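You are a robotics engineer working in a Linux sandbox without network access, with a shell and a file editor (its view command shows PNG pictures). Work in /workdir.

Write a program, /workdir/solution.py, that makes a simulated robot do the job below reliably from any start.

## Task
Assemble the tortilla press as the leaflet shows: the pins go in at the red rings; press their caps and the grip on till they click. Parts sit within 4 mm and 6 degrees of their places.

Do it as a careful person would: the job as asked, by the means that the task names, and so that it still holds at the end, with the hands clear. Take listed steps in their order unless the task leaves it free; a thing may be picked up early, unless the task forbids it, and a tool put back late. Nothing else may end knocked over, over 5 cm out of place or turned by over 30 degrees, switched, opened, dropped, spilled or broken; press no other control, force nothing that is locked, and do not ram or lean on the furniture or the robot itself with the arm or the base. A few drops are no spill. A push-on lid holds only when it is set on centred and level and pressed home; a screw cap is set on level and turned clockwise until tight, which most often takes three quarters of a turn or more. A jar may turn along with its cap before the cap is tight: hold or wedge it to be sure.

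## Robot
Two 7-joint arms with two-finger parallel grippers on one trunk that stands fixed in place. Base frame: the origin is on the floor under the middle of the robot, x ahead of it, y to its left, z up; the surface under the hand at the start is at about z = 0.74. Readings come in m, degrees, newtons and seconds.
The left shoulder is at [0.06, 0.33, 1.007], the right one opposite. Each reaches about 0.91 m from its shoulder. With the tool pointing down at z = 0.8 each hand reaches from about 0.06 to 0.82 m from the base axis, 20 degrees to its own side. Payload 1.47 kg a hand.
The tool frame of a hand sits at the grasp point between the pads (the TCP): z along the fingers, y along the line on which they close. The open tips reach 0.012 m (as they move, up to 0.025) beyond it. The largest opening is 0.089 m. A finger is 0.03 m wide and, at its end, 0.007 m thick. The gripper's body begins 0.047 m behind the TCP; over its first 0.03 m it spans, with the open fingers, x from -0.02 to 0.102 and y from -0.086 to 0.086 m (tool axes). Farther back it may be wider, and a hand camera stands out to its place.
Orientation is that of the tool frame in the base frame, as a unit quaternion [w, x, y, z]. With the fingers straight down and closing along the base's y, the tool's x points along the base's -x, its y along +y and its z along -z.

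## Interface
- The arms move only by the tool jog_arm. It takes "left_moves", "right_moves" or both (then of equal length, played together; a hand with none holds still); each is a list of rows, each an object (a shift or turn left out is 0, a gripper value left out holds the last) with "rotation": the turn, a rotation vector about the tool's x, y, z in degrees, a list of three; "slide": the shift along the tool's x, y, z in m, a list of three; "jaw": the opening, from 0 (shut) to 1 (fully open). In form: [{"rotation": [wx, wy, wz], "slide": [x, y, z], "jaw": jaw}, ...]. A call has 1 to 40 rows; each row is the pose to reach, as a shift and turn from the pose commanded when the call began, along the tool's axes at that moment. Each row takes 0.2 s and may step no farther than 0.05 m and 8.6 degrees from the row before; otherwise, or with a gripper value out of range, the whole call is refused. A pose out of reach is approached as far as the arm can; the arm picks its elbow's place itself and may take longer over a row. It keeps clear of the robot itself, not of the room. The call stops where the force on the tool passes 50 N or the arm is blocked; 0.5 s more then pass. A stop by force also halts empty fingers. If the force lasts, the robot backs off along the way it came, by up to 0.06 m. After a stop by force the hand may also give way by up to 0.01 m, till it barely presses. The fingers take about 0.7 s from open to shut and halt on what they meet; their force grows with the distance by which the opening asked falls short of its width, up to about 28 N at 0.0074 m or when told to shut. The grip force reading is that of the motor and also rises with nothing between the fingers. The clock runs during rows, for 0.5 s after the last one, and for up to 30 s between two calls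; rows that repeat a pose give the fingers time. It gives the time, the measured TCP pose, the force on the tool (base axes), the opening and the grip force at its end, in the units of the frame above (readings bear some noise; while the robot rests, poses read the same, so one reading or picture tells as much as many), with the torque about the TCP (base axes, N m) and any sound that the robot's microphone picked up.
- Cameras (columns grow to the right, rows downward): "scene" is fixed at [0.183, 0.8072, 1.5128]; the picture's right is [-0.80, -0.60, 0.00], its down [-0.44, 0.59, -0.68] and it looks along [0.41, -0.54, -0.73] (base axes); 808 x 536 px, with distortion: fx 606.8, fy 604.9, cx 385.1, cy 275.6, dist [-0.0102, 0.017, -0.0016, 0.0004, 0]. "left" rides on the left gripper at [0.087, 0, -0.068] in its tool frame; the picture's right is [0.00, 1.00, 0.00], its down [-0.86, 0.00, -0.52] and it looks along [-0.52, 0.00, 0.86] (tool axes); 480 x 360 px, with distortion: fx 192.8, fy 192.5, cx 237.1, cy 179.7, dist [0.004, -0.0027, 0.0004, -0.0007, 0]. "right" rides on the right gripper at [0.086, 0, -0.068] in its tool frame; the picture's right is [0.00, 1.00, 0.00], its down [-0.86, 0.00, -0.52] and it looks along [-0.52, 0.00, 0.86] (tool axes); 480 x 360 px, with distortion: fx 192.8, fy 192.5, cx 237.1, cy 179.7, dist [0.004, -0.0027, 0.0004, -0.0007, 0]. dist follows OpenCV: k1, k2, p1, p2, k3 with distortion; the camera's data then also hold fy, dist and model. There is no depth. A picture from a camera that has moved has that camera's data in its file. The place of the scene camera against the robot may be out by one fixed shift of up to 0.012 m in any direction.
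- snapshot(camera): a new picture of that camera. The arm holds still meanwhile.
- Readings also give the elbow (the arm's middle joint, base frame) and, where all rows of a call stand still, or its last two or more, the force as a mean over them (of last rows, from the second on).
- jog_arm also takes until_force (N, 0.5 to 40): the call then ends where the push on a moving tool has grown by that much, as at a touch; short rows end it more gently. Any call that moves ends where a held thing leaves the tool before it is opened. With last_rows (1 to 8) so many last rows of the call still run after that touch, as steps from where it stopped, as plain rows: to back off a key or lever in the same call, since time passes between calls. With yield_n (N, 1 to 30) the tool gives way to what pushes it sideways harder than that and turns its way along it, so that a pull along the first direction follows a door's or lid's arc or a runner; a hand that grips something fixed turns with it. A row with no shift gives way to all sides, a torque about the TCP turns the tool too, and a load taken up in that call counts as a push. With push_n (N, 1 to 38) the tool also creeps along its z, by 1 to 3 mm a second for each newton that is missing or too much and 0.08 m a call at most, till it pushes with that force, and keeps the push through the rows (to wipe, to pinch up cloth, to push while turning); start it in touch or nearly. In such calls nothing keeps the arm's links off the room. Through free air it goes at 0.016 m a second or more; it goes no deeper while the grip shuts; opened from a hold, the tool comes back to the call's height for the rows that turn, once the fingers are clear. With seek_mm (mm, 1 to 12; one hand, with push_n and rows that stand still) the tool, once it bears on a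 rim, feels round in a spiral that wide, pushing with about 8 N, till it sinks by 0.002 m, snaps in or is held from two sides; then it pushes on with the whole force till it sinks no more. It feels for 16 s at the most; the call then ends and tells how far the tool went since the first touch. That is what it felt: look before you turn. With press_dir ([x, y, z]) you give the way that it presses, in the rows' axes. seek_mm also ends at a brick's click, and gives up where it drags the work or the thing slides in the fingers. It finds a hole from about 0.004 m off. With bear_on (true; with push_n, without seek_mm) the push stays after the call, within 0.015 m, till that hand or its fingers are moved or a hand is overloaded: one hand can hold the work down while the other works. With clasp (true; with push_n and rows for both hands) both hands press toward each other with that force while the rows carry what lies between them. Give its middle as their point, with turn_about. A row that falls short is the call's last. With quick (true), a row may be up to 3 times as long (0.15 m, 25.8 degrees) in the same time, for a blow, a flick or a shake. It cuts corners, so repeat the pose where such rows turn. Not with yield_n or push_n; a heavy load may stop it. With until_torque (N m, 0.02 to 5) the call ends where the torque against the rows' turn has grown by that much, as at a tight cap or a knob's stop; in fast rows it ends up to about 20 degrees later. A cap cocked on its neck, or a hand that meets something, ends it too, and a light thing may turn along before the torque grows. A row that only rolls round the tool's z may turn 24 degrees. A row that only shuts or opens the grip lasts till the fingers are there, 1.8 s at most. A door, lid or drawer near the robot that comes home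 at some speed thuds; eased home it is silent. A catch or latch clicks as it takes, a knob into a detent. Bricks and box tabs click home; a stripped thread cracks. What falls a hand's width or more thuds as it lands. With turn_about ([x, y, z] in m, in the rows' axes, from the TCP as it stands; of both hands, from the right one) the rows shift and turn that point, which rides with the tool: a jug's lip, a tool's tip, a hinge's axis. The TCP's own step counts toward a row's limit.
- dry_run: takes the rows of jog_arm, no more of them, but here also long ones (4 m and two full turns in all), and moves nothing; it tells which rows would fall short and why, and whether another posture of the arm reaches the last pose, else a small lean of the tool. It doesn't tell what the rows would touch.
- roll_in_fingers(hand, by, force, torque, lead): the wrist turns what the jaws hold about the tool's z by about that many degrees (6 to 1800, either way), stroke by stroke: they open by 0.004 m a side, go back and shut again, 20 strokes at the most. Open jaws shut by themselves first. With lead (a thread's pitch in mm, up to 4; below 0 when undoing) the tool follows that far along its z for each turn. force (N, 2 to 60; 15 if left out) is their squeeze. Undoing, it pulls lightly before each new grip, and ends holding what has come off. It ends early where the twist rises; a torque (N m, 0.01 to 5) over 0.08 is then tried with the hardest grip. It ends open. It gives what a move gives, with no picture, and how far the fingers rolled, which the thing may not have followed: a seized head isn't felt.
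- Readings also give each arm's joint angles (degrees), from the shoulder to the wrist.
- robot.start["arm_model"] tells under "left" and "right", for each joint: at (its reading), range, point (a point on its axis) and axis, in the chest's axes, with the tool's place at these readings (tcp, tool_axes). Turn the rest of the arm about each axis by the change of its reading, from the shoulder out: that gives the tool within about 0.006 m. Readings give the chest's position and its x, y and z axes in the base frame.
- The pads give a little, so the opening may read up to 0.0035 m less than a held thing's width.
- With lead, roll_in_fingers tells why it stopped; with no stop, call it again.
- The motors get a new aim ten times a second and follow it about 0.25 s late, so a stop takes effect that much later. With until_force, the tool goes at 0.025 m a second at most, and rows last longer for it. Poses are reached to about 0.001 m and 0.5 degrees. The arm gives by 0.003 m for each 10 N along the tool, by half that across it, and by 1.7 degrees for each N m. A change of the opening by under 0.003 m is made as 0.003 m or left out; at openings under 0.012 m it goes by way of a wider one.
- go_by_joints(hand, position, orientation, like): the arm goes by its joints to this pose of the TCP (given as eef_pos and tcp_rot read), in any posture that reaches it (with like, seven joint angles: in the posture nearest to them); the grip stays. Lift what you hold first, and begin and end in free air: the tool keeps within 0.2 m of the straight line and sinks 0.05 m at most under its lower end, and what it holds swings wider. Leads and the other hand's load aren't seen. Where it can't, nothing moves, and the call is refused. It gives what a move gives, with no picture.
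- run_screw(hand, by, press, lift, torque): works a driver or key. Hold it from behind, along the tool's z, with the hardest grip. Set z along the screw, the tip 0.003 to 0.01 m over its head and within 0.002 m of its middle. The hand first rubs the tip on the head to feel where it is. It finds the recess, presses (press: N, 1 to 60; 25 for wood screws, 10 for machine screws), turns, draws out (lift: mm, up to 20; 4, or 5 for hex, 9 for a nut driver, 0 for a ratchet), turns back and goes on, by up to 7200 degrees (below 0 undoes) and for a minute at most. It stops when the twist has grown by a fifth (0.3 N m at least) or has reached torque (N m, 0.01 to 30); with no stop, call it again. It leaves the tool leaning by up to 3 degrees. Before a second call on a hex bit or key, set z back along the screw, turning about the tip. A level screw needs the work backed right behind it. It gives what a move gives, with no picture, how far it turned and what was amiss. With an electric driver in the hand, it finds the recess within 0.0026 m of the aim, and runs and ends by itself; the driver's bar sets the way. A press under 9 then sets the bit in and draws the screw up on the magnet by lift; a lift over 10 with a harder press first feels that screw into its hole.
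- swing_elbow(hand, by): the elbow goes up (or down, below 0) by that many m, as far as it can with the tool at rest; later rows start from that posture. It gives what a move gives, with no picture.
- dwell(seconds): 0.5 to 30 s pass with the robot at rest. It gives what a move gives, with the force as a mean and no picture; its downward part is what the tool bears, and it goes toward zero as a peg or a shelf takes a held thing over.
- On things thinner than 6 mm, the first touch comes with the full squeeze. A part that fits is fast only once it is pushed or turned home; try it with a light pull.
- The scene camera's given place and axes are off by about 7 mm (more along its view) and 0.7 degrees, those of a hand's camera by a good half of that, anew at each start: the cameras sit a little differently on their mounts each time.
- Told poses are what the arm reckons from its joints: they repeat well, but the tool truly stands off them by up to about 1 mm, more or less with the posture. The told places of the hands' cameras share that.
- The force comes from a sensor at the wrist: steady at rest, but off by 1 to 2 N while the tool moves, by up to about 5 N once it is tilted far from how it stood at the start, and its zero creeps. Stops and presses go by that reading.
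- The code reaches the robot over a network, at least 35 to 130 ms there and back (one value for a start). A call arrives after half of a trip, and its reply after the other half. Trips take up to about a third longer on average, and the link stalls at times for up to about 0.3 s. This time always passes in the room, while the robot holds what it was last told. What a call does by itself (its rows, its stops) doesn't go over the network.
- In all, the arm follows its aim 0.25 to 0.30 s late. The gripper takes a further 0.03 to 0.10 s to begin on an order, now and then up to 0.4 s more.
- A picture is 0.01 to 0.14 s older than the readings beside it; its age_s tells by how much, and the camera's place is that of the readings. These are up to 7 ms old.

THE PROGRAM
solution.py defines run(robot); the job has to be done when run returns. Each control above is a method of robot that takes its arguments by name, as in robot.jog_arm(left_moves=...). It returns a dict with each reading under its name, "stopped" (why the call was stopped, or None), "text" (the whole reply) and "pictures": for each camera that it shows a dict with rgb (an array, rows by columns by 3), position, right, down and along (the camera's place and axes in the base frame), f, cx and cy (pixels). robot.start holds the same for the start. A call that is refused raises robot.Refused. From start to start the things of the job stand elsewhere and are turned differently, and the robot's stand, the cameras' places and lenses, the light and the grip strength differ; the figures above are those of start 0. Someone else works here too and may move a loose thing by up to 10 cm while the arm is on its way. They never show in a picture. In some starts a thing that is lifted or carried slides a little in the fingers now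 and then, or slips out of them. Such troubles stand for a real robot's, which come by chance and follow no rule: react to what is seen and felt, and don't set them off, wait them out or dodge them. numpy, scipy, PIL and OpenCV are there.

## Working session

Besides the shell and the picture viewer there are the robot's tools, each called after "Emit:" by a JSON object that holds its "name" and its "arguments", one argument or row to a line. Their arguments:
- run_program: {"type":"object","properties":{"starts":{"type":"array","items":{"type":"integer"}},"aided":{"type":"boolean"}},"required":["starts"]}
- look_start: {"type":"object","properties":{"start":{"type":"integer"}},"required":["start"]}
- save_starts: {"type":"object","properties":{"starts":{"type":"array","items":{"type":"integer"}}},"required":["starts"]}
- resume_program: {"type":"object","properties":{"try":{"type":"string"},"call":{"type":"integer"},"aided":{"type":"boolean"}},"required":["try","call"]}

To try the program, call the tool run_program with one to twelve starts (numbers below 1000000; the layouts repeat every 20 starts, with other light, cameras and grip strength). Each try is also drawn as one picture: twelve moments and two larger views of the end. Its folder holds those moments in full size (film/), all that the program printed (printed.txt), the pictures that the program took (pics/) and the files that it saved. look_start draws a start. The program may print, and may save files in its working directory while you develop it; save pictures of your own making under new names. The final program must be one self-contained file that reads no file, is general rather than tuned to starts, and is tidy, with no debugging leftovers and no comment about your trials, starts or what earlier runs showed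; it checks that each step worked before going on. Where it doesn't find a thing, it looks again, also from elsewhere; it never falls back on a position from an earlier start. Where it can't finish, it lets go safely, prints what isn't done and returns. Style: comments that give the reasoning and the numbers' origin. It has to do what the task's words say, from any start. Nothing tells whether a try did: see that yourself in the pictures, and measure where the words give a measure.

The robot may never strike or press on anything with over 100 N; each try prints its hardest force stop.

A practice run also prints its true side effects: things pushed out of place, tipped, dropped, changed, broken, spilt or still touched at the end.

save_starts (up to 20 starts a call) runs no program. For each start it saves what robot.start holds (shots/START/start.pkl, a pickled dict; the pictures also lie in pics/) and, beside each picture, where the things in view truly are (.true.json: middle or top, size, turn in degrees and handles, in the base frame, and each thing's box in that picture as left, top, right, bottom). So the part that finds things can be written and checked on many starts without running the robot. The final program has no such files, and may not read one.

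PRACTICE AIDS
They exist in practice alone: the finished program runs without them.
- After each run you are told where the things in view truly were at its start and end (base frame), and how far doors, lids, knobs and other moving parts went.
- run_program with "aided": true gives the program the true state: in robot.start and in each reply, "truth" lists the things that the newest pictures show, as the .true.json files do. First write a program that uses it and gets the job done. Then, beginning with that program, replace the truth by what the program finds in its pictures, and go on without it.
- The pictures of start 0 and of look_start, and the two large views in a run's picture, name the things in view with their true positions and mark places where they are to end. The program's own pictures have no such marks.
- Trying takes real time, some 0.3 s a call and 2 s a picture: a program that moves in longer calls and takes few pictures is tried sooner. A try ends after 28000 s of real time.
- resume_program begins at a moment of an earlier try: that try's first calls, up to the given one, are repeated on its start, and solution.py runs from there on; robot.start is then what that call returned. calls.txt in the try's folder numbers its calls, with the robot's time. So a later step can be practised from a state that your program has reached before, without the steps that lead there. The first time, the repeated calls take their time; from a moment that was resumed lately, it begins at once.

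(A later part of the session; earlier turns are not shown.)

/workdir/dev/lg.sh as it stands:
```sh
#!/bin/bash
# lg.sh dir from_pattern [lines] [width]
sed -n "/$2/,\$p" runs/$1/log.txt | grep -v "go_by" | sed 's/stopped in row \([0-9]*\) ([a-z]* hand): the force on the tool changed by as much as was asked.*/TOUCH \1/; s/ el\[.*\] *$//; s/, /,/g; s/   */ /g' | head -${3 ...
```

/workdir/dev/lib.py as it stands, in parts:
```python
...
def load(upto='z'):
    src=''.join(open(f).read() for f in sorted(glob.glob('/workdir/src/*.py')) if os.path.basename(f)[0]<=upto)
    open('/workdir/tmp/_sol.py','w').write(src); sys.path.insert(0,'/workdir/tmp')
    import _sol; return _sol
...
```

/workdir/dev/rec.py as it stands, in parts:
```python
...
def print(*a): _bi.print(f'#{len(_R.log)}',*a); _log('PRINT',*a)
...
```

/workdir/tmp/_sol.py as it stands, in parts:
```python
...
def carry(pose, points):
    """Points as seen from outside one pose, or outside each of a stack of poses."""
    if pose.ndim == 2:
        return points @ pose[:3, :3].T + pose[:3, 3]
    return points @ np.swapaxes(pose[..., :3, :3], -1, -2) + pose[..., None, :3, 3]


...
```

View /workdir/tmp/a.png

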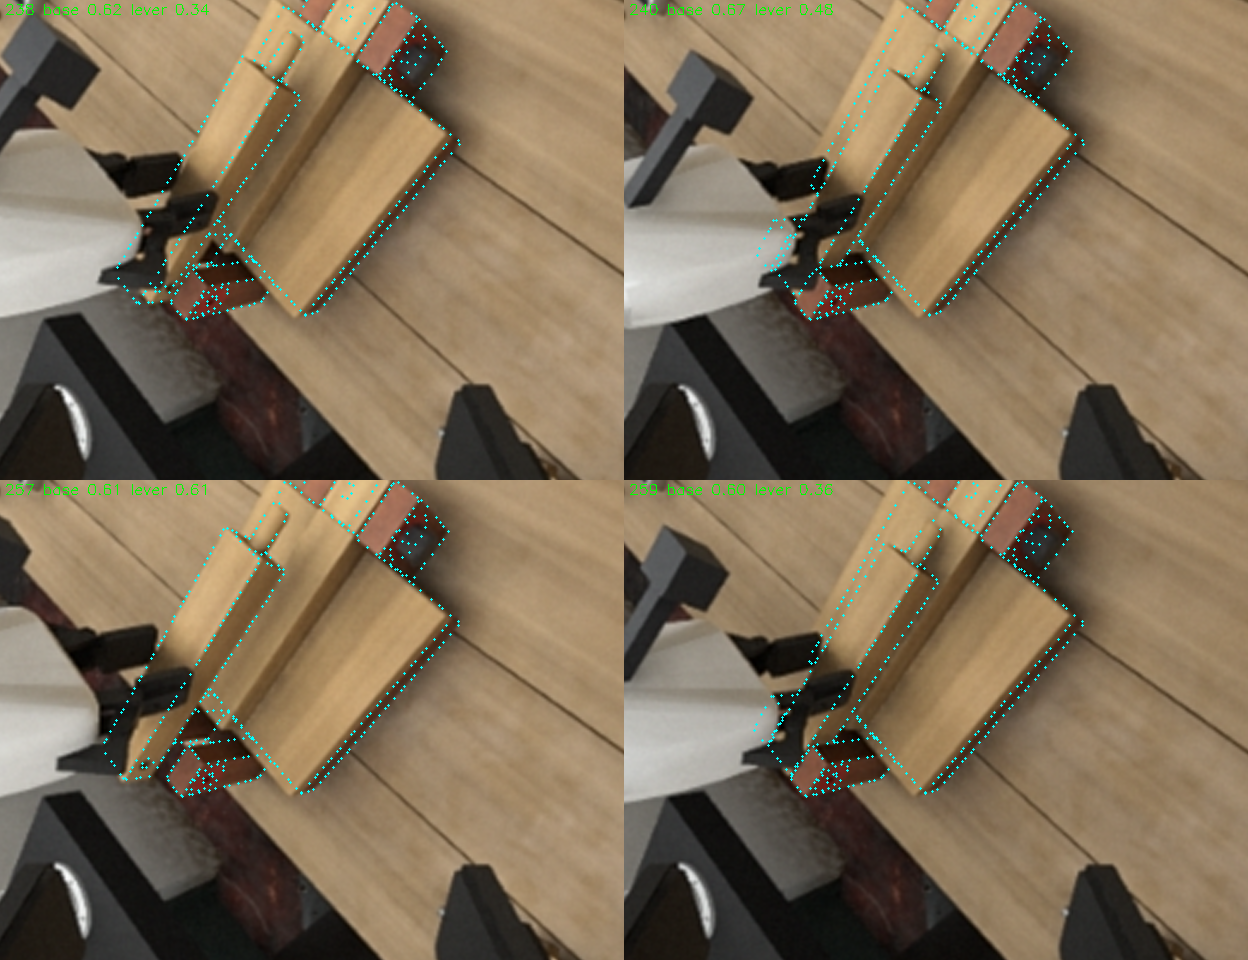

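```bash
cd /workdir && dev/lg.sh 011_start42 "STEP grip" 400 150 | grep -v "^ # [0-9]* t[0-9]* jog \(10.0 \)\?[LR][^R]*$" | awk '!/jog  *L.*R/ || NR%1==0' | cut -c1-150 | head -150
```

```text
STEP grip
 FIND_FRONT grip
 # 314 snap left
 fit grip 0.46 [-4.8,0.7,0.1] [-0.0,-0.0,-0.1]
 fit grip 0.73 [-1.2,-0.7,0.2] [0.0,-0.0,-0.2]
 signs 0.73 -0.5
 # 319 snap left
 fit grip 0.83 [-2.6,-0.4,0.1] [0.0,0.0,-0.3]
 fit grip 0.66 [-1.8,0.3,0.0] [-0.0,0.0,0.0]
 signs 0.83 0.3
 PLAN grip left [635.3,-102.1,774.3] -153/15 -> [690.3,149.9,853.2] 176/21 final
 PICK grip
 # 325 snap left
 fit grip 0.77 [0.8,-0.3,0.3] [0.0,-0.0,0.4]
 # 334 snap right
 fit base 0.69 [0.5,-1.1,-0.6] [-0.2,-0.1,-0.2]
 fit lever 0.42 [-0.3,0.1,0.1] [-0.1,0.1,-0.5]
 fit lever 0.42 [-0.3,0.1,0.1] [-0.1,0.1,-0.5]
 sight [41.9,2.5,0.7]
 PRESS [41.9,2.5,0.7]
 # 335 snap left
 fit grip 0.64 [0.1,0.0,1.1] [0.0,-0.4,-0.0]
 line_up [0.5,1.4,-1.8]
 # 340 t798 jog 4.0 R [442.7,161.9,843.4] -14/41 w0.0 F[-1.55,-1.53,-0.7] 
 # 341 t799 jog 4.0 L [732.4,145.6,853.4] 176/21 w24.7 F[1.1,-0.6,0.6] TOUCH 3
 short 41.9
 # 342 t801 jog L [729.0,145.2,853.9] 176/21 w24.7 F[1.1,-0.87,0.8] R [444.5,162.4,843.7] -14/41 w0.0 F[-3.55,-1.28,-0.53] 
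 # 343 t802 jog L [727.0,146.1,853.9] 176/22 w24.7 F[2.57,-1.39,1.88] R [444.7,162.3,843.7] -14/41 w0.0 F[-7.04,-1.44,0.0] 
 # 344 t804 jog L [723.9,146.3,854.2] 176/22 w24.7 F[3.2,-1.14,2.46] R [444.7,162.3,843.7] -14/41 w0.0 F[-7.07,-1.4,0.03] 
 # 345 t805 jog L [721.9,146.5,854.4] 176/22 w24.7 F[5.51,-1.3,1.5] R [444.8,162.4,843.7] -14/41 w0.0 F[-11.66,-3.8,1.57] 
 # 346 t806 jog L [721.6,146.9,854.9] 176/22 w24.7 F[12.37,-2.88,-0.33] R [444.8,162.4,843.6] -14/41 w0.0 F[-11.95,-3.92,1.64] 
 # 347 t808 jog L [722.3,146.8,854.6] 176/21 w24.7 F[0.64,-0.53,1.33] R [443.3,162.6,843.4] -14/41 w0.0 F[-1.78,-1.67,-0.74] 
 # 348 t810 jog 20 L [732.5,145.9,854.3] 176/21 w24.7 F[0.96,-0.93,-0.29] 
 # 349 snap left
 fit grip 0.68 [-0.3,0.0,0.1] [0.0,-0.4,-0.0]
 line_up [0.1,1.6,-0.3]
 # 350 t811 jog 4.0 L [733.0,144.5,853.3] 176/22 w24.7 F[0.5,-0.6,2.2] TOUCH 3
 short 42.9
 # 351 t812 jog L [730.9,144.7,853.6] 176/22 w24.7 F[3.07,-0.92,2.88] R [444.8,163.2,843.3] -14/41 w0.0 F[-4.13,-2.2,-0.32] 
 # 352 t814 jog L [728.4,145.1,853.6] 176/22 w24.7 F[3.84,-1.37,3.2] R [445.0,163.2,843.4] -14/41 w0.0 F[-7.06,-2.24,0.51] 
 # 353 t815 jog L [725.4,145.7,854.0] 176/22 w24.7 F[2.99,-1.12,4.21] R [445.2,163.7,843.1] -13/41 w0.0 F[-11.14,-3.89,1.71] 
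 # 354 t817 jog L [722.7,146.2,854.3] 176/22 w24.7 F[3.86,-1.52,3.7] R [445.2,163.7,843.1] -14/41 w0.0 F[-11.19,-3.89,1.67] 
 # 355 t818 jog L [721.6,146.3,854.2] 176/22 w24.7 F[7.95,-2.41,2.1] R [445.2,163.7,843.1] -14/41 w0.0 F[-11.43,-3.98,1.76] 
 # 356 t819 jog L [721.3,146.8,854.5] 176/23 w24.7 F[15.65,-4.01,0.05] R [445.3,163.7,843.0] -13/40 w0.0 F[-15.24,-5.05,3.02] 
 # 357 t821 jog L [722.0,146.7,854.3] 176/22 w24.7 F[0.11,-0.84,4.29] R [444.8,163.9,842.7] -14/41 w0.0 F[-2.06,-1.25,-0.59] 
 # 358 t823 jog 20 L [730.9,145.1,853.5] 176/22 w24.7 F[-1.58,-0.6,4.68] 
 # 359 snap left
 fit grip 0.67 [-0.0,-0.0,-0.2] [0.0,-0.4,-0.0]
 line_up [0.3,1.1,-0.2]
 # 360 t824 jog 4.0 L [731.6,145.5,853.4] 176/22 w24.7 F[1.4,-1.0,1.2] TOUCH 3
 short 41.5
 # 361 t825 jog L [728.5,145.5,853.8] 176/22 w24.7 F[1.4,-0.81,0.64] R [444.7,164.3,842.7] -14/41 w0.0 F[-5.19,-2.63,0.14] 
 # 362 t827 jog L [726.0,146.3,854.0] 176/22 w24.7 F[2.37,-1.42,2.04] R [444.9,164.7,842.4] -14/41 w0.0 F[-8.72,-3.47,1.22] 
 # 363 t828 jog L [722.8,146.4,854.2] 176/22 w24.7 F[2.58,-0.96,2.79] R [445.0,164.7,842.4] -14/41 w0.0 F[-8.64,-3.39,1.11] 
 # 364 t830 jog L [721.7,146.5,854.4] 176/22 w24.7 F[6.56,-2.22,1.03] R [444.9,164.8,842.4] -14/41 w0.0 F[-8.82,-3.42,1.15] 
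 # 365 t831 jog L [721.2,147.1,855.5] 176/23 w24.7 F[13.51,-3.51,-0.18] R [445.1,165.1,842.0] -13/41 w0.0 F[-12.71,-4.38,2.22] 
 # 366 t833 jog L [722.0,146.2,855.3] 176/22 w24.7 F[1.2,-0.89,0.1] R [444.7,165.1,842.0] -14/41 w0.0 F[-1.99,-1.56,-0.55] 
 # 367 t834 jog 20 L [732.2,145.8,855.2] 176/22 w24.7 F[0.74,-1.02,-0.17] 
 # 368 snap left
 fit grip 0.69 [-0.1,-0.0,-0.1] [0.0,-0.4,-0.0]
 line_up [-0.1,2.0,0.4]
 # 369 t836 jog 4.0 L [732.1,146.3,853.4] 176/22 w24.7 F[0.6,-1.1,0.0] TOUCH 3
 short 42.1
 # 370 t837 jog L [729.8,147.1,853.6] 176/22 w24.7 F[2.25,-1.26,2.27] R [445.2,166.0,841.7] -14/41 w0.0 F[-4.89,-2.26,0.22] 
 # 371 t838 jog L [726.7,147.7,853.8] 176/22 w24.7 F[2.77,-0.81,2.44] R [445.3,165.9,841.7] -13/41 w0.0 F[-7.99,-2.36,1.06] 
 # 372 t840 jog L [724.1,147.7,854.0] 176/22 w24.7 F[2.71,-0.82,2.56] R [445.4,165.9,841.7] -13/41 w0.0 F[-8.1,-2.33,1.05] 
 # 373 t841 jog L [721.7,147.9,854.3] 176/23 w24.7 F[3.73,-1.66,3.11] R [445.3,165.9,841.7] -14/41 w0.0 F[-8.13,-2.38,1.04] 
 # 374 t843 jog L [721.0,148.3,854.4] 176/23 w24.7 F[10.37,-2.61,1.3] R [444.9,166.0,841.7] -13/41 w0.0 F[-8.8,-2.65,1.23] 
 # 375 t844 jog L [719.9,148.9,855.7] 176/23 w24.7 F[15.17,-4.01,0.15] R [444.5,166.2,841.1] -13/41 w0.0 F[-13.08,-4.45,2.1] 
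 # 376 t846 jog L [720.8,149.3,854.6] 176/22 w24.7 F[0.66,-1.76,1.04] R [443.9,166.6,840.8] -14/41 w0.0 F[-1.98,-1.51,-0.7] 
 # 377 t848 jog 20 L [731.9,148.2,854.0] 176/22 w24.7 F[0.87,-1.08,-0.11] 
 # 378 snap left
 fit grip 0.73 [-0.0,-0.0,-0.0] [0.0,-0.3,-0.0]
 line_up [0.4,1.4,-1.6]
 # 379 t849 jog 4.0 L [732.0,147.7,853.4] 176/22 w24.7 F[1.1,-1.1,0.5] TOUCH 3
 short 41.9
 # 380 t850 jog L [728.7,148.7,853.6] 176/22 w24.7 F[0.95,-1.32,0.67] R [445.3,167.5,840.8] -14/41 w0.0 F[-3.6,-1.72,-0.14] 
 # 381 t852 jog L [726.5,148.2,853.7] 176/22 w24.7 F[0.87,-0.88,-0.18] R [445.4,167.4,840.8] -14/41 w0.0 F[-6.32,-2.06,0.39] 
 # 382 t853 jog L [723.0,148.3,854.1] 176/22 w24.7 F[0.96,-1.15,1.07] R [445.4,167.4,840.8] -14/41 w0.0 F[-6.25,-2.08,0.32] 
 # 383 t855 jog L [721.4,149.7,854.3] 176/23 w24.7 F[4.91,-2.09,1.22] R [445.4,167.4,840.7] -14/41 w0.0 F[-6.48,-2.24,0.39] 
 # 384 t856 jog L [721.3,150.0,855.3] 176/23 w24.7 F[10.81,-3.35,-0.18] R [445.5,167.5,840.5] -14/41 w0.0 F[-11.15,-4.36,1.54] 
 # 385 t858 jog L [722.5,150.2,855.3] 176/22 w24.7 F[0.85,-1.17,-0.08] R [443.9,167.6,840.4] -14/41 w0.0 F[-1.57,-1.58,-0.69] 
 # 386 t859 jog 20 L [731.7,148.9,855.0] 176/22 w24.7 F[0.71,-1.11,-0.4] 
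 # 387 snap left
 fit grip 0.74 [-0.0,-0.0,-0.1] [-0.0,-0.4,-0.0]
 line_up [0.2,2.3,-0.1]
PRINT grip: the grip does not go on
 # 388 t860 jog 20 L [732.6,148.6,855.0] 176/22 w24.7 F[0.58,-1.15,-0.1] 
 # 389 t863 jog 20 R [420.3,150.7,874.5] -14/41 w0.0 F[-1.36,-1.56,-0.73] 
 LAY_DOWN grip
 # 399 snap left
 fit grip 0.61 [0.6,0.0,-0.6] [0.0,-0.3,-0.0]
 # 400 t889 jog 4.0 L [514.1,377.6,780.3] -150/18 w24.7 F[0.4,-1.0,-0.1] TOUCH 4
 FIND_FRONT grip
 # 408 snap left
 fit grip 0.71 [-0.7,-1.2,0.2] [0.0,0.0,0.4]
 fit grip 0.56 [-2.2,1.5,-0.1] [-0.0,0.0,-0.2]
 signs 0.71 0.33
 PLAN grip left [514.9,378.4,774.8] -150/15 -> [690.6,149.4,851.5] 176/21 final
 PICK grip
 # 414 snap left
 fit grip 0.74 [1.1,0.2,0.2] [0.0,-0.0,0.1]
PRINT grip: the left hand met something on its way
 # 421 t945 jog 20 L [733.0,144.3,852.5] 176/21 w25.2 F[1.04,-1.18,0.34] 
 # 428 snap right
 # 431 snap right
 # 434 snap right
 STOCK
 fit base 0.80 [-0.3,0.4,-0.0] [0.0,0.0,0.0]
 # 445 snap right
 fit base 0.77 [-0.5,0.8,-0.3] [0.0,0.0,-0.1]
 fit lever 0.52 [-1.5,1.3,0.0] [0.0,0.1,0.3]
 fit lever 0.52 [-1.5,1.3,0.0] [0.0,0.1,0.3]
 sight [41.3,4.6,0.6]
 PRESS [41.3,4.6,0.6]
 # 446 snap left
 fit grip 0.71 [-0.6,-0.1,1.5] [0.0,-0.5,-0.0]
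 line_up [-0.3,-1.1,1.4]
 # 451 t1014 jog 4.0 R [443.5,159.8,840.1] -18/52 w0.0 F[-1.53,-1.42,-0.83] 
 # 452 t1015 jog 4.0 L [733.0,134.0,854.3] 172/21 w24.7 F[0.4,-1.0,1.3] TOUCH 4
 short 41.7
 # 453 t1017 jog L [729.4,133.8,854.7] 172/21 w24.7 F[0.73,-1.61,0.14] R [444.6,160.2,839.9] -18/52 w0.0 F[-5.32,-2.69,-0.14] 
 # 454 t1018 jog L [727.3,134.3,854.8] 172/21 w24.7 F[1.69,-1.62,1.15] R [444.6,160.3,839.9] -18/52 w0.0 F[-5.23,-2.57,-0.38] 
 # 455 t1020 jog L [723.7,134.7,855.2] 172/21 w24.7 F[2.77,-1.58,2.31] R [444.8,160.2,839.9] -18/52 w0.0 F[-8.3,-2.71,0.57] 
 # 456 t1021 jog L [720.9,135.0,855.4] 172/21 w24.7 F[2.89,-1.35,2.1] R [444.8,160.3,839.9] -18/52 w0.0 F[-8.26,-2.67,0.47] 
 # 457 t1023 jog L [720.5,135.0,855.5] 172/22 w24.7 F[9.88,-2.5,0.53] R [444.7,160.3,839.9] -18/52 w0.0 F[-8.79,-2.86,0.69] 
 # 458 t1024 jog L [719.6,135.3,857.0] 172/22 w24.7 F[15.02,-3.41,-0.17] R [444.1,161.2,839.0] -18/52 w0.0 F[-13.94,-3.83,1.5] 
 # 459 t1026 jog L [720.4,134.9,856.5] 172/21 w24.7 F[1.04,-1.39,-0.25] R [443.0,161.3,839.3] -18/52 w0.0 F[-2.16,-1.5,-0.83] 
 # 460 t1027 jog 20 L [732.9,133.7,856.3] 172/21 w24.7 F[0.93,-1.23,-0.31] 
 # 461 snap left
 fit grip 0.71 [-0.0,-0.0,-0.0] [0.0,-0.4,-0.0]
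 line_up [-0.5,-1.5,2.1]
 # 462 t1030 jog 4.0 L [719.3,136.0,855.6] 172/21 w24.7 F[1.0,-1.8,1.8] TOUCH 8
 short 28.0
 # 463 t1031 jog L [719.0,136.3,855.7] 172/22 w24.7 F[7.88,-2.74,0.19] R [442.8,162.0,839.3] -18/52 w0.0 F[-7.55,-2.82,0.27] 
 # 464 t1032 jog L [718.5,136.0,857.0] 172/22 w24.7 F[13.3,-3.55,-0.17] R [442.7,162.1,839.1] -18/52 w0.0 F[-12.06,-4.26,1.33] 
 # 465 t1034 jog L [719.6,136.1,855.7] 172/21 w24.7 F[0.59,-0.96,0.59] R [442.6,162.1,839.3] -18/52 w0.0 F[-2.18,-1.49,-0.97] 
 # 466 t1036 jog 20 L [733.4,134.9,855.7] 172/21 w24.7 F[1.0,-1.49,-0.35] 
 # 467 snap left
 fit grip 0.75 [-0.0,0.0,-0.2] [0.0,-0.4,-0.0]
 line_up [-0.2,-1.1,-0.4]
 # 468 t1037 jog 4.0 L [732.3,138.4,854.2] 173/22 w24.7 F[-0.3,-1.3,2.4] TOUCH 4
 short 41.0
 # 469 t1038 jog L [730.1,138.6,854.2] 173/22 w24.7 F[3.32,-1.71,2.86] R [444.7,162.2,838.9] -18/52 w0.0 F[-3.72,-1.49,-0.81] 
 # 470 t1040 jog L [728.1,138.7,854.5] 173/22 w24.7 F[3.09,-1.47,2.8] R [444.9,162.1,839.0] -18/52 w0.0 F[-7.71,-1.74,-0.15] 
 # 471 t1041 jog L [725.2,138.9,854.7] 173/22 w24.7 F[3.81,-1.71,3.42] R [444.9,162.1,839.0] -18/52 w0.0 F[-7.64,-1.6,-0.26] 
 # 472 t1043 jog L [722.1,139.5,855.1] 173/22 w24.7 F[3.81,-1.79,3.35] R [445.1,162.3,838.8] -18/52 w0.0 F[-11.35,-3.4,0.84] 
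 # 473 t1044 jog L [720.5,139.6,855.1] 173/22 w24.7 F[7.39,-2.45,2.17] R [445.1,162.3,838.9] -18/52 w0.0 F[-12.82,-4.05,1.49] 
 # 474 t1046 jog L [720.1,140.2,855.4] 173/23 w24.7 F[15.06,-3.74,-0.1] R [445.0,162.2,838.8] -18/52 w0.0 F[-13.77,-4.45,1.75] 
 # 475 t1047 jog L [721.1,140.1,855.3] 173/22 w24.7 F[-0.61,-0.77,4.2] R [444.6,162.2,839.0] -18/52 w0.0 F[-2.72,-1.32,-1.01] 
```

```bash
cd /workdir && dev/lg.sh 011_start42 "# 496 " 400 150 | grep -v "^ # [0-9]* t[0-9]* jog \(10.0 \)\?[LR][^R]*$" | cut -c1-150 | tail -52; sed -n '/# 415 /,/# 421 /p' runs/011_start42/log.txt | cut -c1-220;  python dev/show.py runs/011_start42 4 3 335@185,130,290,270 335@185,130,290,270r 387@185,130,290,270r 446@185,130,290,270 446@185,130,290,270r 467@185,130,290,270r
```

```text
 # 496 snap left
 fit grip 0.84 [-0.0,-0.0,-0.1] [-0.0,-0.4,-0.0]
 line_up [-0.6,-1.4,1.8]
PRINT grip: the grip does not go on
 # 497 t1075 jog 20 L [734.3,136.9,854.0] 172/22 w24.7 F[0.51,-1.05,0.28] 
 # 498 t1078 jog 20 R [418.6,139.1,865.0] -18/52 w0.0 F[-1.5,-1.39,-1.07] 
 LAY_DOWN grip
 # 507 snap left
 fit grip 0.83 [-0.1,0.0,-0.1] [-0.0,-0.4,-0.0]
 # 508 t1108 jog 4.0 L [635.0,526.5,778.9] -150/18 w24.7 F[0.7,-1.0,0.4] TOUCH 4
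 FIND_FRONT grip
 # 516 snap left
 fit grip 0.67 [-1.2,-0.4,0.1] [-0.0,0.0,0.4]
 fit grip 0.61 [-1.6,0.7,-0.2] [0.0,0.0,-0.2]
 signs 0.67 0.2
 PLAN grip left [635.8,528.0,774.7] -150/15 -> [691.8,141.3,852.3] 173/21 final
 PICK grip
 # 522 snap left
 fit grip 0.72 [1.7,0.4,0.3] [0.0,-0.0,-0.1]
 # 531 snap right
 fit base 0.61 [0.0,-1.2,-0.4] [-0.1,-0.0,0.0]
 fit lever 0.79 [-1.5,1.2,0.2] [-0.1,0.1,0.0]
 sight [42.6,1.3,0.1]
 PRESS [42.6,1.3,0.1]
 # 532 snap left
 fit grip 0.80 [-0.8,0.0,0.9] [-0.0,0.4,0.0]
 line_up [-0.2,-0.8,1.0]
 # 537 t1189 jog 4.0 R [442.7,160.3,840.9] -18/52 w0.0 F[-1.52,-1.33,-0.99] 
 # 538 t1192 jog 4.0 L [713.5,137.3,852.7] 172/21 w24.7 F[0.2,-1.9,0.5] TOUCH 10
 short 23.2
 # 539 t1193 jog L [711.7,138.3,852.9] 173/21 w24.7 F[1.34,-1.57,0.4] R [444.4,160.8,840.7] -18/52 w0.0 F[-3.69,-0.64,-1.14] 
 # 540 t1194 jog L [709.0,138.0,852.8] 173/21 w24.7 F[1.55,-1.29,1.28] R [444.5,160.7,840.8] -18/52 w0.0 F[-6.9,-1.33,-0.63] 
 # 541 t1196 jog L [705.1,138.9,852.8] 173/21 w24.7 F[2.39,-2.01,2.22] R [444.5,160.7,840.8] -18/52 w0.0 F[-6.86,-1.32,-0.67] 
 # 542 t1197 jog L [702.4,139.3,853.0] 173/20 w24.7 F[2.09,-1.89,0.98] R [444.5,160.8,840.7] -18/52 w0.0 F[-6.82,-1.3,-0.66] 
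 # 543 t1199 jog L [699.5,139.4,852.9] 173/21 w24.7 F[1.82,-1.32,1.28] R [444.5,160.8,840.7] -18/52 w0.0 F[-6.83,-1.28,-0.69] 
 # 544 t1200 jog L [695.8,140.1,853.1] 173/20 w24.7 F[1.35,-1.91,0.75] R [444.5,160.8,840.7] -18/52 w0.0 F[-6.82,-1.27,-0.67] 
 # 545 t1202 jog L [694.1,139.9,852.9] 173/20 w24.7 F[2.32,-1.55,0.06] R [444.5,160.8,840.7] -18/52 w0.0 F[-6.91,-1.35,-0.64] 
 # 546 t1203 jog L [693.1,140.0,853.8] 173/21 w24.7 F[7.99,-2.32,-0.48] R [444.0,160.8,840.5] -18/52 w0.0 F[-7.74,-1.45,-0.64] 
 # 547 t1204 jog L [692.6,140.8,856.3] 173/21 w24.7 F[13.34,-3.29,-0.04] R [443.7,161.1,839.8] -18/52 w0.0 F[-13.0,-3.36,0.57] 
 # 548 t1206 jog L [690.9,141.2,856.8] 173/21 w24.7 F[17.05,-3.89,-0.04] R [443.6,161.0,839.8] -17/52 w0.0 F[-16.55,-3.89,1.04] heard: snap
 # 549 t1208 jog L [692.6,141.5,855.6] 173/21 w24.7 F[0.35,-1.78,-1.72] R [442.8,161.1,839.4] -18/52 w0.0 F[-1.85,-1.24,-1.02] 
 EXAMINE [2.0,4.3,0.5]
 # 560 snap left
 fit base 0.86 [-0.2,0.6,0.1] [-0.1,0.1,-0.1]
 fit lid 0.81 [-1.2,-1.4,-0.0] [0.2,0.0,0.1]
 fit lever 0.79 [-2.0,1.9,-0.3] [-0.2,-0.0,0.5]
 fit grip 0.73 [0.6,-0.2,0.5] [0.3,-0.2,-0.0]
DONE grip [0.5 0.5 0.2]
PRINT The press is assembled.
PRINT calls 563 real 2255 cpu 40
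  # 415 t929 jog 10.0  L [514.3, 378.7, 775.5] -149/15 w33.6 F[0.63, -1.03, -0.06] 
  # 416 t930 jog   L [514.4, 378.6, 775.8] -149/15 w25.2 F[0.57, -0.94, 0.05] el[0.18, 0.38, 1.28] 
  # 417 t937 jog 10.0  L [514.7, 378.5, 910.3] -149/15 w25.2 F[0.65, -0.92, -0.21] 
  # 419 t941 jog   L [732.1, 144.6, 910.7] 176/21 w25.2 F[1.05, -1.15, -0.08] el[0.29, 0.36, 1.2] 
  # 420 t944 jog 10.0  L [733.1, 144.3, 852.5] 176/21 w25.2 F[-0.31, -0.64, 1.41] stopped in row 5 (left hand): the force on the tool changed by as much as was asked; the commanded pose now lies on the row's line, as far
PRINT grip: the left hand met something on its way
  # 421 t945 jog 20  L [733.0, 144.3, 852.5] 176/21 w25.2 F[1.04, -1.18, 0.34] 
```

View /workdir/tmp/a.png

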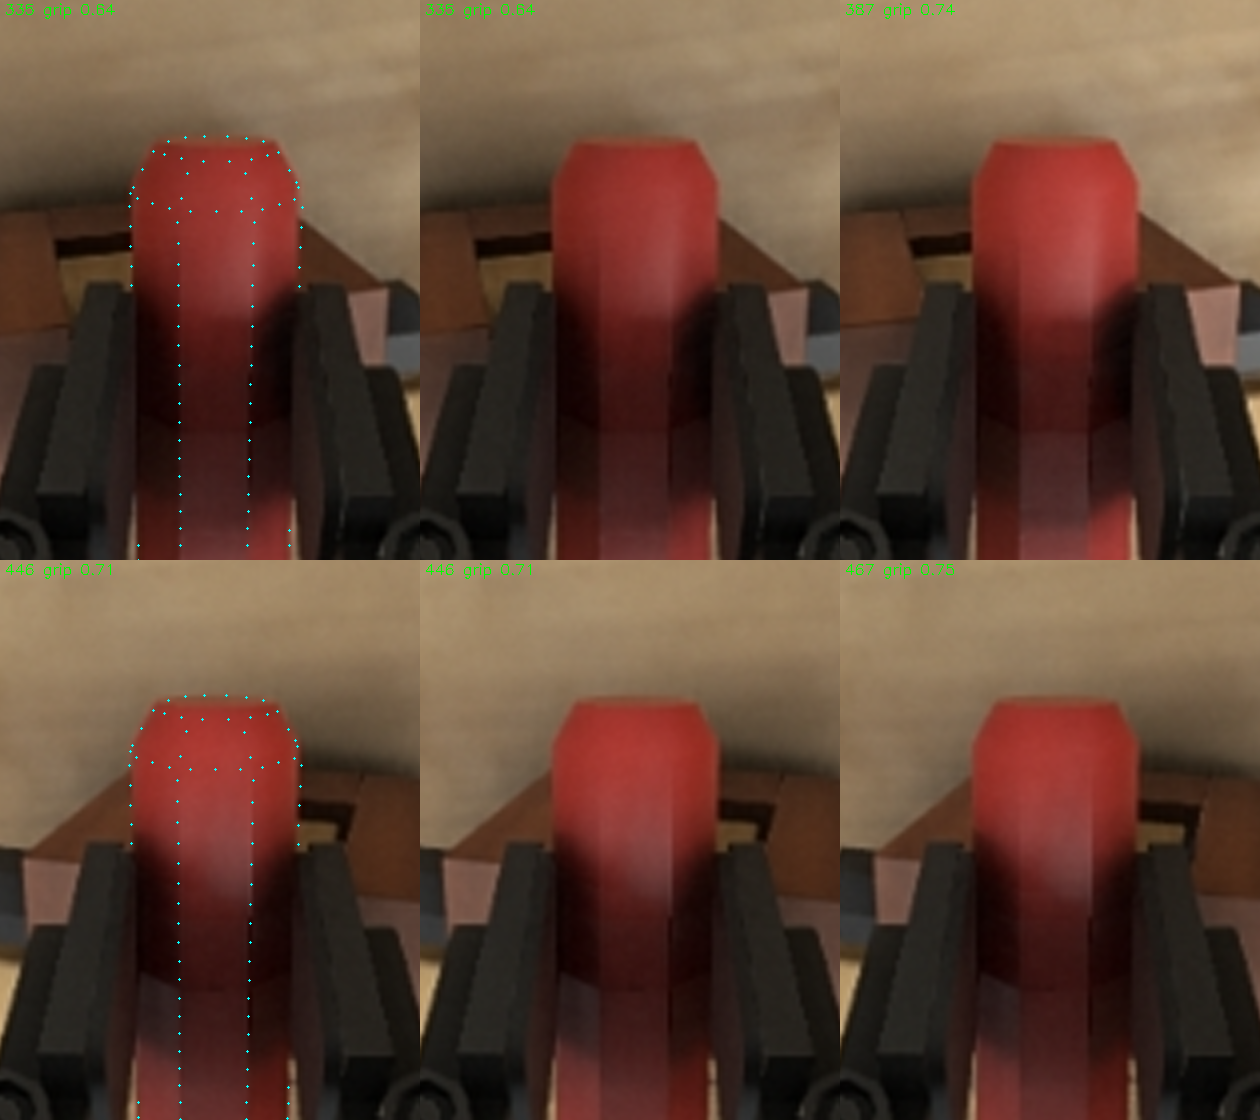

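```bash
cd /workdir && cat > dev/t21.py <<'EOF'
import sys; sys.path.insert(0,'dev')
from lib import *
S=load('h')
for d in sorted(glob.glob('runs/%s*'%sys.argv[1])):
    fits=pickle.load(open(d+'/fits.pkl','rb')); base=None; out={}
    for m,ns,offs,pn,score,T,g in fits:
        if pn=='base' and score>0.3: base=T
        if pn=='lever' and base is not None and score>0.3:
            R=np.linalg.inv(base)@T
            if abs(R[2,3]-0.077)<0.003 and abs(R[0,3])<0.02:
                a,b=(S.carry(R,np.array([0,y,0.014]))[0]*1000 for y in (-0.0794,0.132))
                out[m]='#%d %.1f/%.1f(%.2f)'%(m,a,b,score)
    print(d[-7:],' '.join(out.values()))
EOF
python dev/t21.py 011; for i in 40 41 43 44 45 46 47 48 49 50 51; do echo $i $(dev/lg.sh 011_start$i "STEP grip" 400 150 | grep "PLAN\|line_up\|short\|EXAMINE" | cut -c1-100 | sed 's/PLAN grip//; s/\[[0-9.,-]*\] [-0-9/]* ->//' | tr '\n' ' '); done
```

```text
start40 #191 0.7/1.6(0.55) #225 -1.7/2.6(0.52) #280 -1.2/2.1(0.65) #304 -1.0/2.8(0.51) #327 -1.4/0.5(0.84)
start41 #269 0.7/-0.6(0.60) #398 0.7/1.6(0.33) #453 -1.5/-0.1(0.67) #493 -1.5/-1.7(0.79) #529 0.1/1.2(0.57)
start42 #207 -1.1/1.3(0.59) #242 -1.3/0.7(0.79) #310 -1.2/1.0(0.63) #334 -1.0/0.9(0.42) #445 -1.1/-2.1(0.52) #531 -1.4/-1.5(0.79) #560 -1.3/-3.3(0.79)
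start43 #201 0.4/1.0(0.76) #298 -0.1/1.1(0.86) #367 0.1/0.2(0.74) #399 0.6/-0.9(0.56) #421 0.0/-2.9(0.81)
start44 #207 -0.2/3.0(0.59) #243 -1.3/2.6(0.88) #295 -0.9/3.3(0.34) #320 -0.4/1.4(0.50) #371 -1.9/-1.4(0.77)
start45 #195 -0.2/0.2(0.62) #238 -3.0/-1.1(0.54) #289 -1.1/0.2(0.65) #326 -0.9/0.4(0.38) #353 -1.4/-0.1(0.77)
start46 #203 -0.1/-0.2(0.52) #236 -0.9/-0.3(0.72) #291 -1.3/0.8(0.71) #335 -1.1/1.1(0.53) #387 -1.2/-1.4(0.63)
start47 #240 0.8/-0.4(0.48) #268 0.3/-2.1(0.63) #302 -1.0/-2.7(0.47) #416 -1.0/-1.8(0.53) #440 -0.5/-3.1(0.82)
start48 #197 -0.1/1.5(0.61) #246 -1.1/-0.9(0.39) #262 -0.7/2.4(0.69) #315 -1.1/-0.4(0.53) #367 -0.6/-1.9(0.70)
start49 #202 0.0/1.4(0.66) #239 -1.0/2.1(0.80) #293 -1.2/1.8(0.45) #318 -0.8/2.3(0.35) #349 -1.1/-0.7(0.92)
start50 #226 0.1/-0.6(0.70) #260 -0.7/-1.8(0.72) #269 -1.2/-0.7(0.37) #343 -1.3/-1.9(0.51) #375 -0.9/-0.6(0.34) #403 -0.6/-2.1(0.63)
start51 #193 -0.7/-0.0(0.72) #226 -1.1/-0.2(0.80) #278 -1.3/0.0(0.59) #323 -0.9/-0.1(0.45) #346 -1.5/-1.5(0.74)
40 left [724.1,206.7,854.4] -178/21 final line_up [-0.2,2.2,0.6] short 2.7 EXAMINE [1.5,7.6,0.6]
41 right [607.3,-155.3,772.6] 120/15 stage right [457.8,119.1,852.2] -10/21 final line_up [-0.2,0.6,-0.2] short 43.9 EXAMINE [3.8,2.5,0.3]
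43 left [663.0,71.4,851.5] 179/15 final line_up [-0.5,-0.5,0.6] short 0.5 EXAMINE [-0.3,4.2,0.7]
44 left [647.7,161.0,851.9] -177/15 final line_up [0.3,-2.4,-0.9] short 39.2 line_up [0.2,1.7,-2.2] short 42.8 line_up [0.1,1.6,-1.7] short 42.1 EXAMINE [5.6,5.1,0.3]
45 left [690.1,55.7,772.3] 150/30 stage left [681.2,290.5,852.2] -173/22 final line_up [-0.1,-1.0,0.4] short 16.7 EXAMINE [2.6,3.1,0.3]
46 right [630.1,-34.3,772.3] 150/30 stage left [728.6,156.8,853.8] -175/22 final line_up [0.3,-1.1,-0.3] short 42.4 line_up [-0.4,2.2,-1.0] short 40.1 line_up [0.1,1.4,-1.5] short 41.8 EXAMINE [3.9,3.6,0.5]
47 right [630.1,-34.3,772.3] 150/30 stage left [694.5,207.8,850.2] 179/21 final line_up [-0.1,1.5,0.6] short 1.1 EXAMINE [-0.3,5.7,0.6]
48 right [522.1,38.0,849.7] 91/0 final line_up [-0.5,0.2,0.9] short 27.9 EXAMINE [4.0,2.6,0.2]
49 left [689.4,163.2,853.0] -175/21 final line_up [-0.4,0.3,1.1] short 28.9 EXAMINE [2.1,5.5,0.3]
50 left [698.5,145.0,851.0] -178/21 final line_up [0.2,-0.6,0.1] short 18.1 EXAMINE [0.7,2.3,0.5]
51 right [660.1,-4.3,772.3] 150/30 stage left [693.2,184.8,852.9] -171/21 final line_up [-0.2,0.1,0.7] short 0.2 EXAMINE [-1.0,5.0,0.1]
```

```bash
cd /workdir && cat src/f_planner.py
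```

```text
# ---------------------------------------------------------------------------------------- planning

SPARE, RELEASE = 9 * MM, 5 * MM  # the jaws open this much wider than a part, to take it and to leave it
HALF_HOVER, HOVER = frame(z=-20 * MM), frame(z=-45 * MM)  # the latter has the grasp point in mid-picture
CRUISE = BENCH + 0.135  # what travels stays 24 mm over the tall posts, wherever they may have been put


class Seat:
    """A part's place in the press: `home` in the frame of the `anchor`, the part that takes it.

    stops:    the distances from home, in mm, at which the part halts for a look on its way in
    nearly:   from how far short of home the fingertips can push it the rest of the way
    landmark: for a part that goes in level, the thing that it meets first
    faces:    its outer face and, for a push fit, the one that the other hand must back, each as
              (part, pose in the press frame with x pointing inward, half its height)
    """

    def __init__(self, name, part, anchor, home, stops, nearly=3, landmark=None, faces=()):
        self.name, self.part, self.anchor, self.home = name, part, anchor, home
        self.stops, self.nearly, self.landmark, self.faces = np.array(stops) * MM, nearly * MM, landmark, faces
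        self.axial, self.snaps, self.clicked = landmark is not None, len(faces) == 2, False
        self.lead_in = self.nearly + 17 * MM  # where the fingertips start

    @property
    def done(self):
        """A push fit clicks only at home; for the rest, 3 mm leave a margin to the task's 4."""
        return self.clicked if self.snaps else self.misfit()[0] < 3 * MM

    @property
    def way(self):
        return (self.anchor.pose @ self.home)[:3, 0] if self.axial else -UP

    def target(self, short=0.0):
        """The part's pose `short` of home; a round part keeps the roll that it has."""
        pose = self.anchor.pose @ self.home
        if self.axial:
            turn = inv(pose) @ self.part.pose
            pose = pose @ frame(roll=np.degrees(np.arctan2(turn[2, 1] - turn[1, 2], turn[1, 1] + turn[2, 2])))
        return shifted(pose, -short * self.way)

    def misfit(self):
        """How far the part is short of home, how far it is off its line, and by what angle."""
        short = (self.target()[:3, 3] - self.part.pose[:3, 3]) @ self.way
        return (short, *apart(self.target(short), self.part.pose))


class Goal:
    """Where a part is to go: a stack of equally good poses, and the straight run into them.

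    sight: a point in the part's frame that the hand's camera should see
    props: the poses, with their costs, in which the other hand could back the push
    """

    def __init__(self, poses, run_in, sight=None, props=None):
        self.poses, self.run_in, self.sight, self.props = poses, run_in, sight, props


@lru_cache(maxsize=None)
def grasps_of(kind):
    """All directions from which a kind of part can be pinched, 15 degrees apart.

    Returns a typical tool pose for each, and for each the width and the poses and costs of its
    offsets: along the faces, and with the fingertips 0 to 12 mm past their middle.
    """
    typical, options = [], []
    for pinch, tilt, flip in itertools.product(kind.pinches, range(0, 360, 15), (0, 180)):
        turn, tip = frame(pitch=tilt) @ frame(yaw=flip), tip_reach(pinch.width)
        offsets = box(pinch.slides, (0,), range(0, 13, 2))
        poses = shifted(np.tile(turn, (len(offsets), 1, 1)),
                        offsets * (1, 0, 0) + (offsets[:, 2:] - tip) * turn[:3, 2])
        face = carry(inv(poses), pinch.face)
        covered = ((np.abs(face[..., 0]) < PAD_HALF_WIDTH * MM) & (face[..., 2] < tip)).mean(1)
        covered = np.minimum(covered / pinch.most_covered, 1)
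        costs = 3 * (1 - covered) ** 2 + 10 * np.abs(face[..., 0].mean(1)) + 15 * (12 * MM - offsets[:, 2])
        typical.append(pinch.pose @ turn @ frame(z=6 * MM - tip))
        options.append((pinch.width, pinch.pose @ poses, np.where(covered > 0.35, costs, np.inf)))
    return np.array(typical), options


@lru_cache(maxsize=None)
def fingertip_poses(half_height):
    """Poses of the shut hand that bear on an upright face at the origin and push along x, and costs.

    Leaning forward, the front edge of the tips meets the middle of the face. Leaning back, the
    fingers hook over its upper edge, which is less sure but reaches farther.
    """
    poses, costs = [], []
    for tilt, roll, flip in itertools.product((-30, -15, 15, 30, 45), range(-45, 46, 15), (1, -1)):
        contact, overlap = (0, 0) if tilt > 0 else (half_height * MM, (half_height + 4) * MM)
        poses.append(frame(roll=roll) @ frame(z=contact, pitch=-tilt) @ FINGERS_DOWN
                     @ frame(PAD_HALF_WIDTH * MM, 0, overlap - tip_reach(0), yaw=90 - 90 * flip))
        costs.append(0.4 * (tilt < 0) + 0.2 * (flip < 0))
    return np.array(poses), np.array(costs)


def tightness(gaps):
    """A cost for small clearances; the told poses and the fits are each good to about 1 mm."""
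    return np.where(gaps < 1.5 * MM, np.inf, 0.6 * ramp(gaps, 6 * MM, 1.5 * MM) ** 2)


def crowding(hand, tools, other_tools):
    """A cost for how near the two arms come to each other, and for crossing them."""
    points, others = limb(hand, tools), limb(OTHER[hand], other_tools)
    least = norm(points[..., None, :] - others[..., None, :, :], axis=-1).min((-2, -1))
    crossed = ramp(SIDE[hand] * (others[..., 2, 1] - points[..., 2, 1]), -0.03, 0.1)
    # The links touch when these points are 0.127 m apart.
    return np.where(least < 0.145, np.inf, 2 * ramp(least, 0.25, 0.135) ** 2 + 2 * crossed)


class Planner:
    """Chooses hands, grasps and places. Costs are near 0 for what is easy, and 1 or more for what is hard."""

    def __init__(self, world, arms):
        self.world, self.arms = world, arms

    def effort(self, hand, tools):
        """The strain of working at these poses, and of coming down to them from the cruising height."""
        costs = np.full(tools.shape[:-2], np.inf)
        steep = tools[..., 2, 2] < -0.5
        above = tools[steep] @ HOVER
        above[:, 2, 3] = np.maximum(above[:, 2, 3], CRUISE + 0.03)
        costs[steep] = np.maximum(self.arms.strain(hand, tools[steep]), self.arms.strain(hand, above))
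        return costs

    def props(self, seat, face):
        """The clear poses in which shut fingertips can bear on a face of a push fit, and their costs."""
        _, pose, half_height = face
        pose = self.world.base.pose @ pose
        poses, costs = fingertip_poses(half_height)
        obstacles = self.world.obstacles(*(part for part, _, _ in seat.faces))
        gaps = [min(gap(hand_shape(0), pose @ frame(-back) @ tips, obstacles, 0.01) for back in (0, seat.lead_in))
                for tips in poses]
        return pose @ poses, costs + tightness(np.array(gaps))

    def prop_costs(self, hand, props, other_tools):
        poses, costs = props
        return costs + self.effort(hand, poses) + crowding(hand, poses, other_tools[..., None, :, :])

    def tip_costs(self, front, back=None):
        """A table over the hand at the front face, its poses there, and the other hand's at the back."""
        costs = np.array([front[1] + self.effort(hand, front[0]) for hand in SIDE])
        if back is None:
            return costs
        return costs[..., None] + [self.prop_costs(OTHER[hand], back, front[0]) for hand in SIDE]

    def goal_for(self, seat):
        home, run_in = seat.anchor.pose @ seat.home, -seat.way * seat.stops[0]
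        if not seat.axial:
            return Goal(home[None], run_in)
        # A pin or a cap may lie on any of its eight flats, so every roll about its axis is tried.
        poses = np.array([home @ frame(roll=roll) for roll in range(0, 360, 15)])
        ahead = np.array([seat.part.shape.high[0] + 10 * MM, 0, 0])
        return Goal(poses, run_in, ahead, self.props(seat, seat.faces[1]) if seat.snaps else None)

    def goal_costs(self, goal, grasps):
        """A table over hands, the goal's poses and the grasps."""
        tools = goal.poses[:, None] @ grasps
        costs = np.array([np.maximum(self.effort(hand, tools), self.effort(hand, shifted(tools, goal.run_in)))
                          for hand in SIDE])
        # An arm that comes from the far side lies over the press, and leaves the other no room to watch.
        costs += np.array([1.5 * max(0, -side * unit(goal.run_in)[1]) for side in SIDE.values()])[:, None, None]
        if goal.sight is not None:
            _, down, along = carry(inv(grasps @ TOLD_MOUNT), goal.sight[None])[:, 0].T
            costs += 3 * ((down > 0.6 * along) | (down < -0.75 * along))
        if goal.props is not None:
            for table, hand in zip(costs, SIDE):
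                able = np.isfinite(table)
                table[able] += self.prop_costs(OTHER[hand], goal.props, tools[able]).min(-1, initial=np.inf)
        return costs

    def transfer(self, part, start, goal, limit=np.inf):
        """The best way to take a part from `start` to a goal: its cost, and (hand, grasp, width, end).

        A part that is already held keeps its hand and grasp.
        """
        obstacles = self.world.obstacles(part, *self.world.riders(part, start))
        if part.hand:
            typical, options = part.grasp[None], [(part.width, part.grasp[None], np.zeros(1))]
            taking = np.array([[0 if hand == part.hand else np.inf] for hand in SIDE])
        else:
            typical, options = grasps_of(part.kind)
            taking = np.array([self.effort(hand, start @ typical) for hand in SIDE])

        def best_offset(side, end, direction):
            width, grasps, costs = options[direction]
            end = goal.poses[end]
            # The hand is tested shut on its run in, and open on its ways to the part and from it.
            tests = [(hand_shape(width), shifted(end, share * goal.run_in), np.eye(4), obstacles)
                     for share in (0, 0.5, 1)]
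            for pose, spare in [(end, RELEASE)] + [(start, SPARE)] * (not part.hand):
                around = obstacles + [(rider.shape, at) for rider, at in self.world.riders(part, pose).items()]
                tests += [(hand_shape(width + spare), pose, back, around) for back in (np.eye(4), HALF_HOVER, HOVER)]
            tests.append((hand_shape(width + 14 * MM), np.eye(4), np.eye(4), [(part.shape, np.eye(4))]))
            hoped = np.where(np.isfinite(costs), 0.0, np.inf)
            for shape, pose, back, things in tests:
                able = np.isfinite(hoped)
                hoped[able] = np.maximum(hoped[able], tightness(corner_gaps(shape, pose @ grasps[able] @ back, things)))

            def exactly(k):
                least = min(gap(shape, pose @ grasps[k] @ back, things, 0.006) for shape, pose, back, things in tests)
                return tightness(least) - hoped[k], (list(SIDE)[side], grasps[k], width, end)

            return cheapest(costs + hoped, exactly, slack=0.2)

        return cheapest(taking[:, None] + self.goal_costs(goal, typical), best_offset, limit, slack=0.6)

    def free_poses(self, part):
        """Poses in which a part can be laid on bare bench, with room for the fingers round it."""
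        lying = part.kind.outlines[0][0][0]
        poses = np.array([frame(0, 0, BENCH, yaw) @ lying for yaw in range(0, 360, 30)])
        places = PLAN[::12, ::12][self.world.bare[::12, ::12] > 0.03]
        poses = np.vstack([shifted(poses, (x, y, 0)) for x, y in places] or [poses[:0]])
        corners = carry(poses, part.shape.corners)
        free = (read_plan(self.world.inland, corners) > 0.04) & (read_plan(self.world.bare, corners) > 0.01)
        poses = poses[free.all(1)]
        return poses[corner_gaps(part.shape, poses, self.world.things(part), 0.03) >= 0.03]

    def first_leg(self, part, goal):
        """The transfer to make now, and whether it ends at the goal or at a halfway place on the bench.

        A stop on the way lets the other hand take over, or the same one take the part another way.
        """
        direct, plan = self.transfer(part, part.pose, goal)
        detour = 1.5  # the cost put on handling a part twice
        if direct > detour + 1.5 and (goal.sight is not None or plan is None):
            typical, stages = grasps_of(part.kind)[0], self.free_poses(part)
            there = np.array([self.effort(hand, stages[:, None] @ typical) for hand in SIDE])
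            taking = np.array([self.effort(hand, part.pose @ typical) for hand in SIDE])
            legs = [(there + ends[:, None]).min((0, 2)) for ends in (taking, self.goal_costs(goal, typical).min(1))]
            tried = itertools.count()

            def both_legs(k):
                if next(tried) > 25:
                    return np.inf, None
                first, leg = self.transfer(part, part.pose, Goal(stages[k][None], 0.03 * UP), legs[0][k] + 2)
                second, onward = self.transfer(part, stages[k], goal, legs[1][k] + 2)
                return (first + second - legs[0][k] - legs[1][k] if leg and onward else np.inf), leg

            way = norm(stages[:, :3, 3] - part.pose[:3, 3], axis=1)
            leg = cheapest(legs[0] + legs[1] + way + detour, both_legs, direct - 0.6, slack=1.5)[1]
            if leg:
                return leg, False
        if plan is None:
            raise Setback(f"there is no way to take the {part.name}")
        return plan, True

    def press_effort(self, base, presses):
        """How hard it is to get both hands to the two faces of each push fit, with the base at that pose."""
        def props(face):
            tips, costs = fingertip_poses(face[2])
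            tools = base @ face[1] @ tips
            return tools, np.where(corner_gaps(hand_shape(0), tools, self.world.room[1:]) < 0.01, np.inf, costs)

        return sum(self.tip_costs(*map(props, seat.faces)).min() for seat in presses)

    def better_station(self, presses):
        """A transfer that slides the base to where the hands can work on it, or None if it does well enough."""
        world, base = self.world, self.world.base
        now = self.press_effort(base.pose, presses)
        if now < 1.5 * len(presses):
            return None
        steps = range(-100, 101, 20)
        poses = np.array([shifted(base.pose @ frame(yaw=yaw), shift) for shift in box(steps, steps, (0,))
                          for yaw in range(-20, 21, 10)])
        others = world.things(base, *world.mounted) + world.room[1:]
        poses = poses[(read_plan(world.inland, carry(poses, base.shape.corners)) > 0.015).all(1)
                      & (corner_gaps(base.shape, poses, others, 0.012) >= 0.012)]
        costs = [15 * distance + angle / 40 for distance, angle in (apart(base.pose, pose) for pose in poses)]

        def outcome(k):
            effort = self.press_effort(poses[k], presses)
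            if effort + costs[k] > now - 0.5 or any(gap(base.shape, between(base.pose, poses[k], share), others)
                                                    < 0.01 for share in (0.5, 1)):
                return np.inf, None
            plan = self.transfer(base, base.pose, Goal(poses[k][None], np.zeros(3)))[1]
            return (effort if plan else np.inf), plan

        return cheapest(np.array(costs), outcome, now, slack=0.5 * len(presses))[1]
```

```bash
cd /workdir && python dev/show.py runs/011_start42 4 3 335@185,200,290,335r 368@185,200,290,335r 387@185,200,290,335r 446@185,200,290,335r 467@185,200,290,335r 532@185,200,290,335r; cp tmp/a.png tmp/b.png; python dev/show.py runs/011_start42 1.3 2 334 445 531 560
```

```text
(no output)
```

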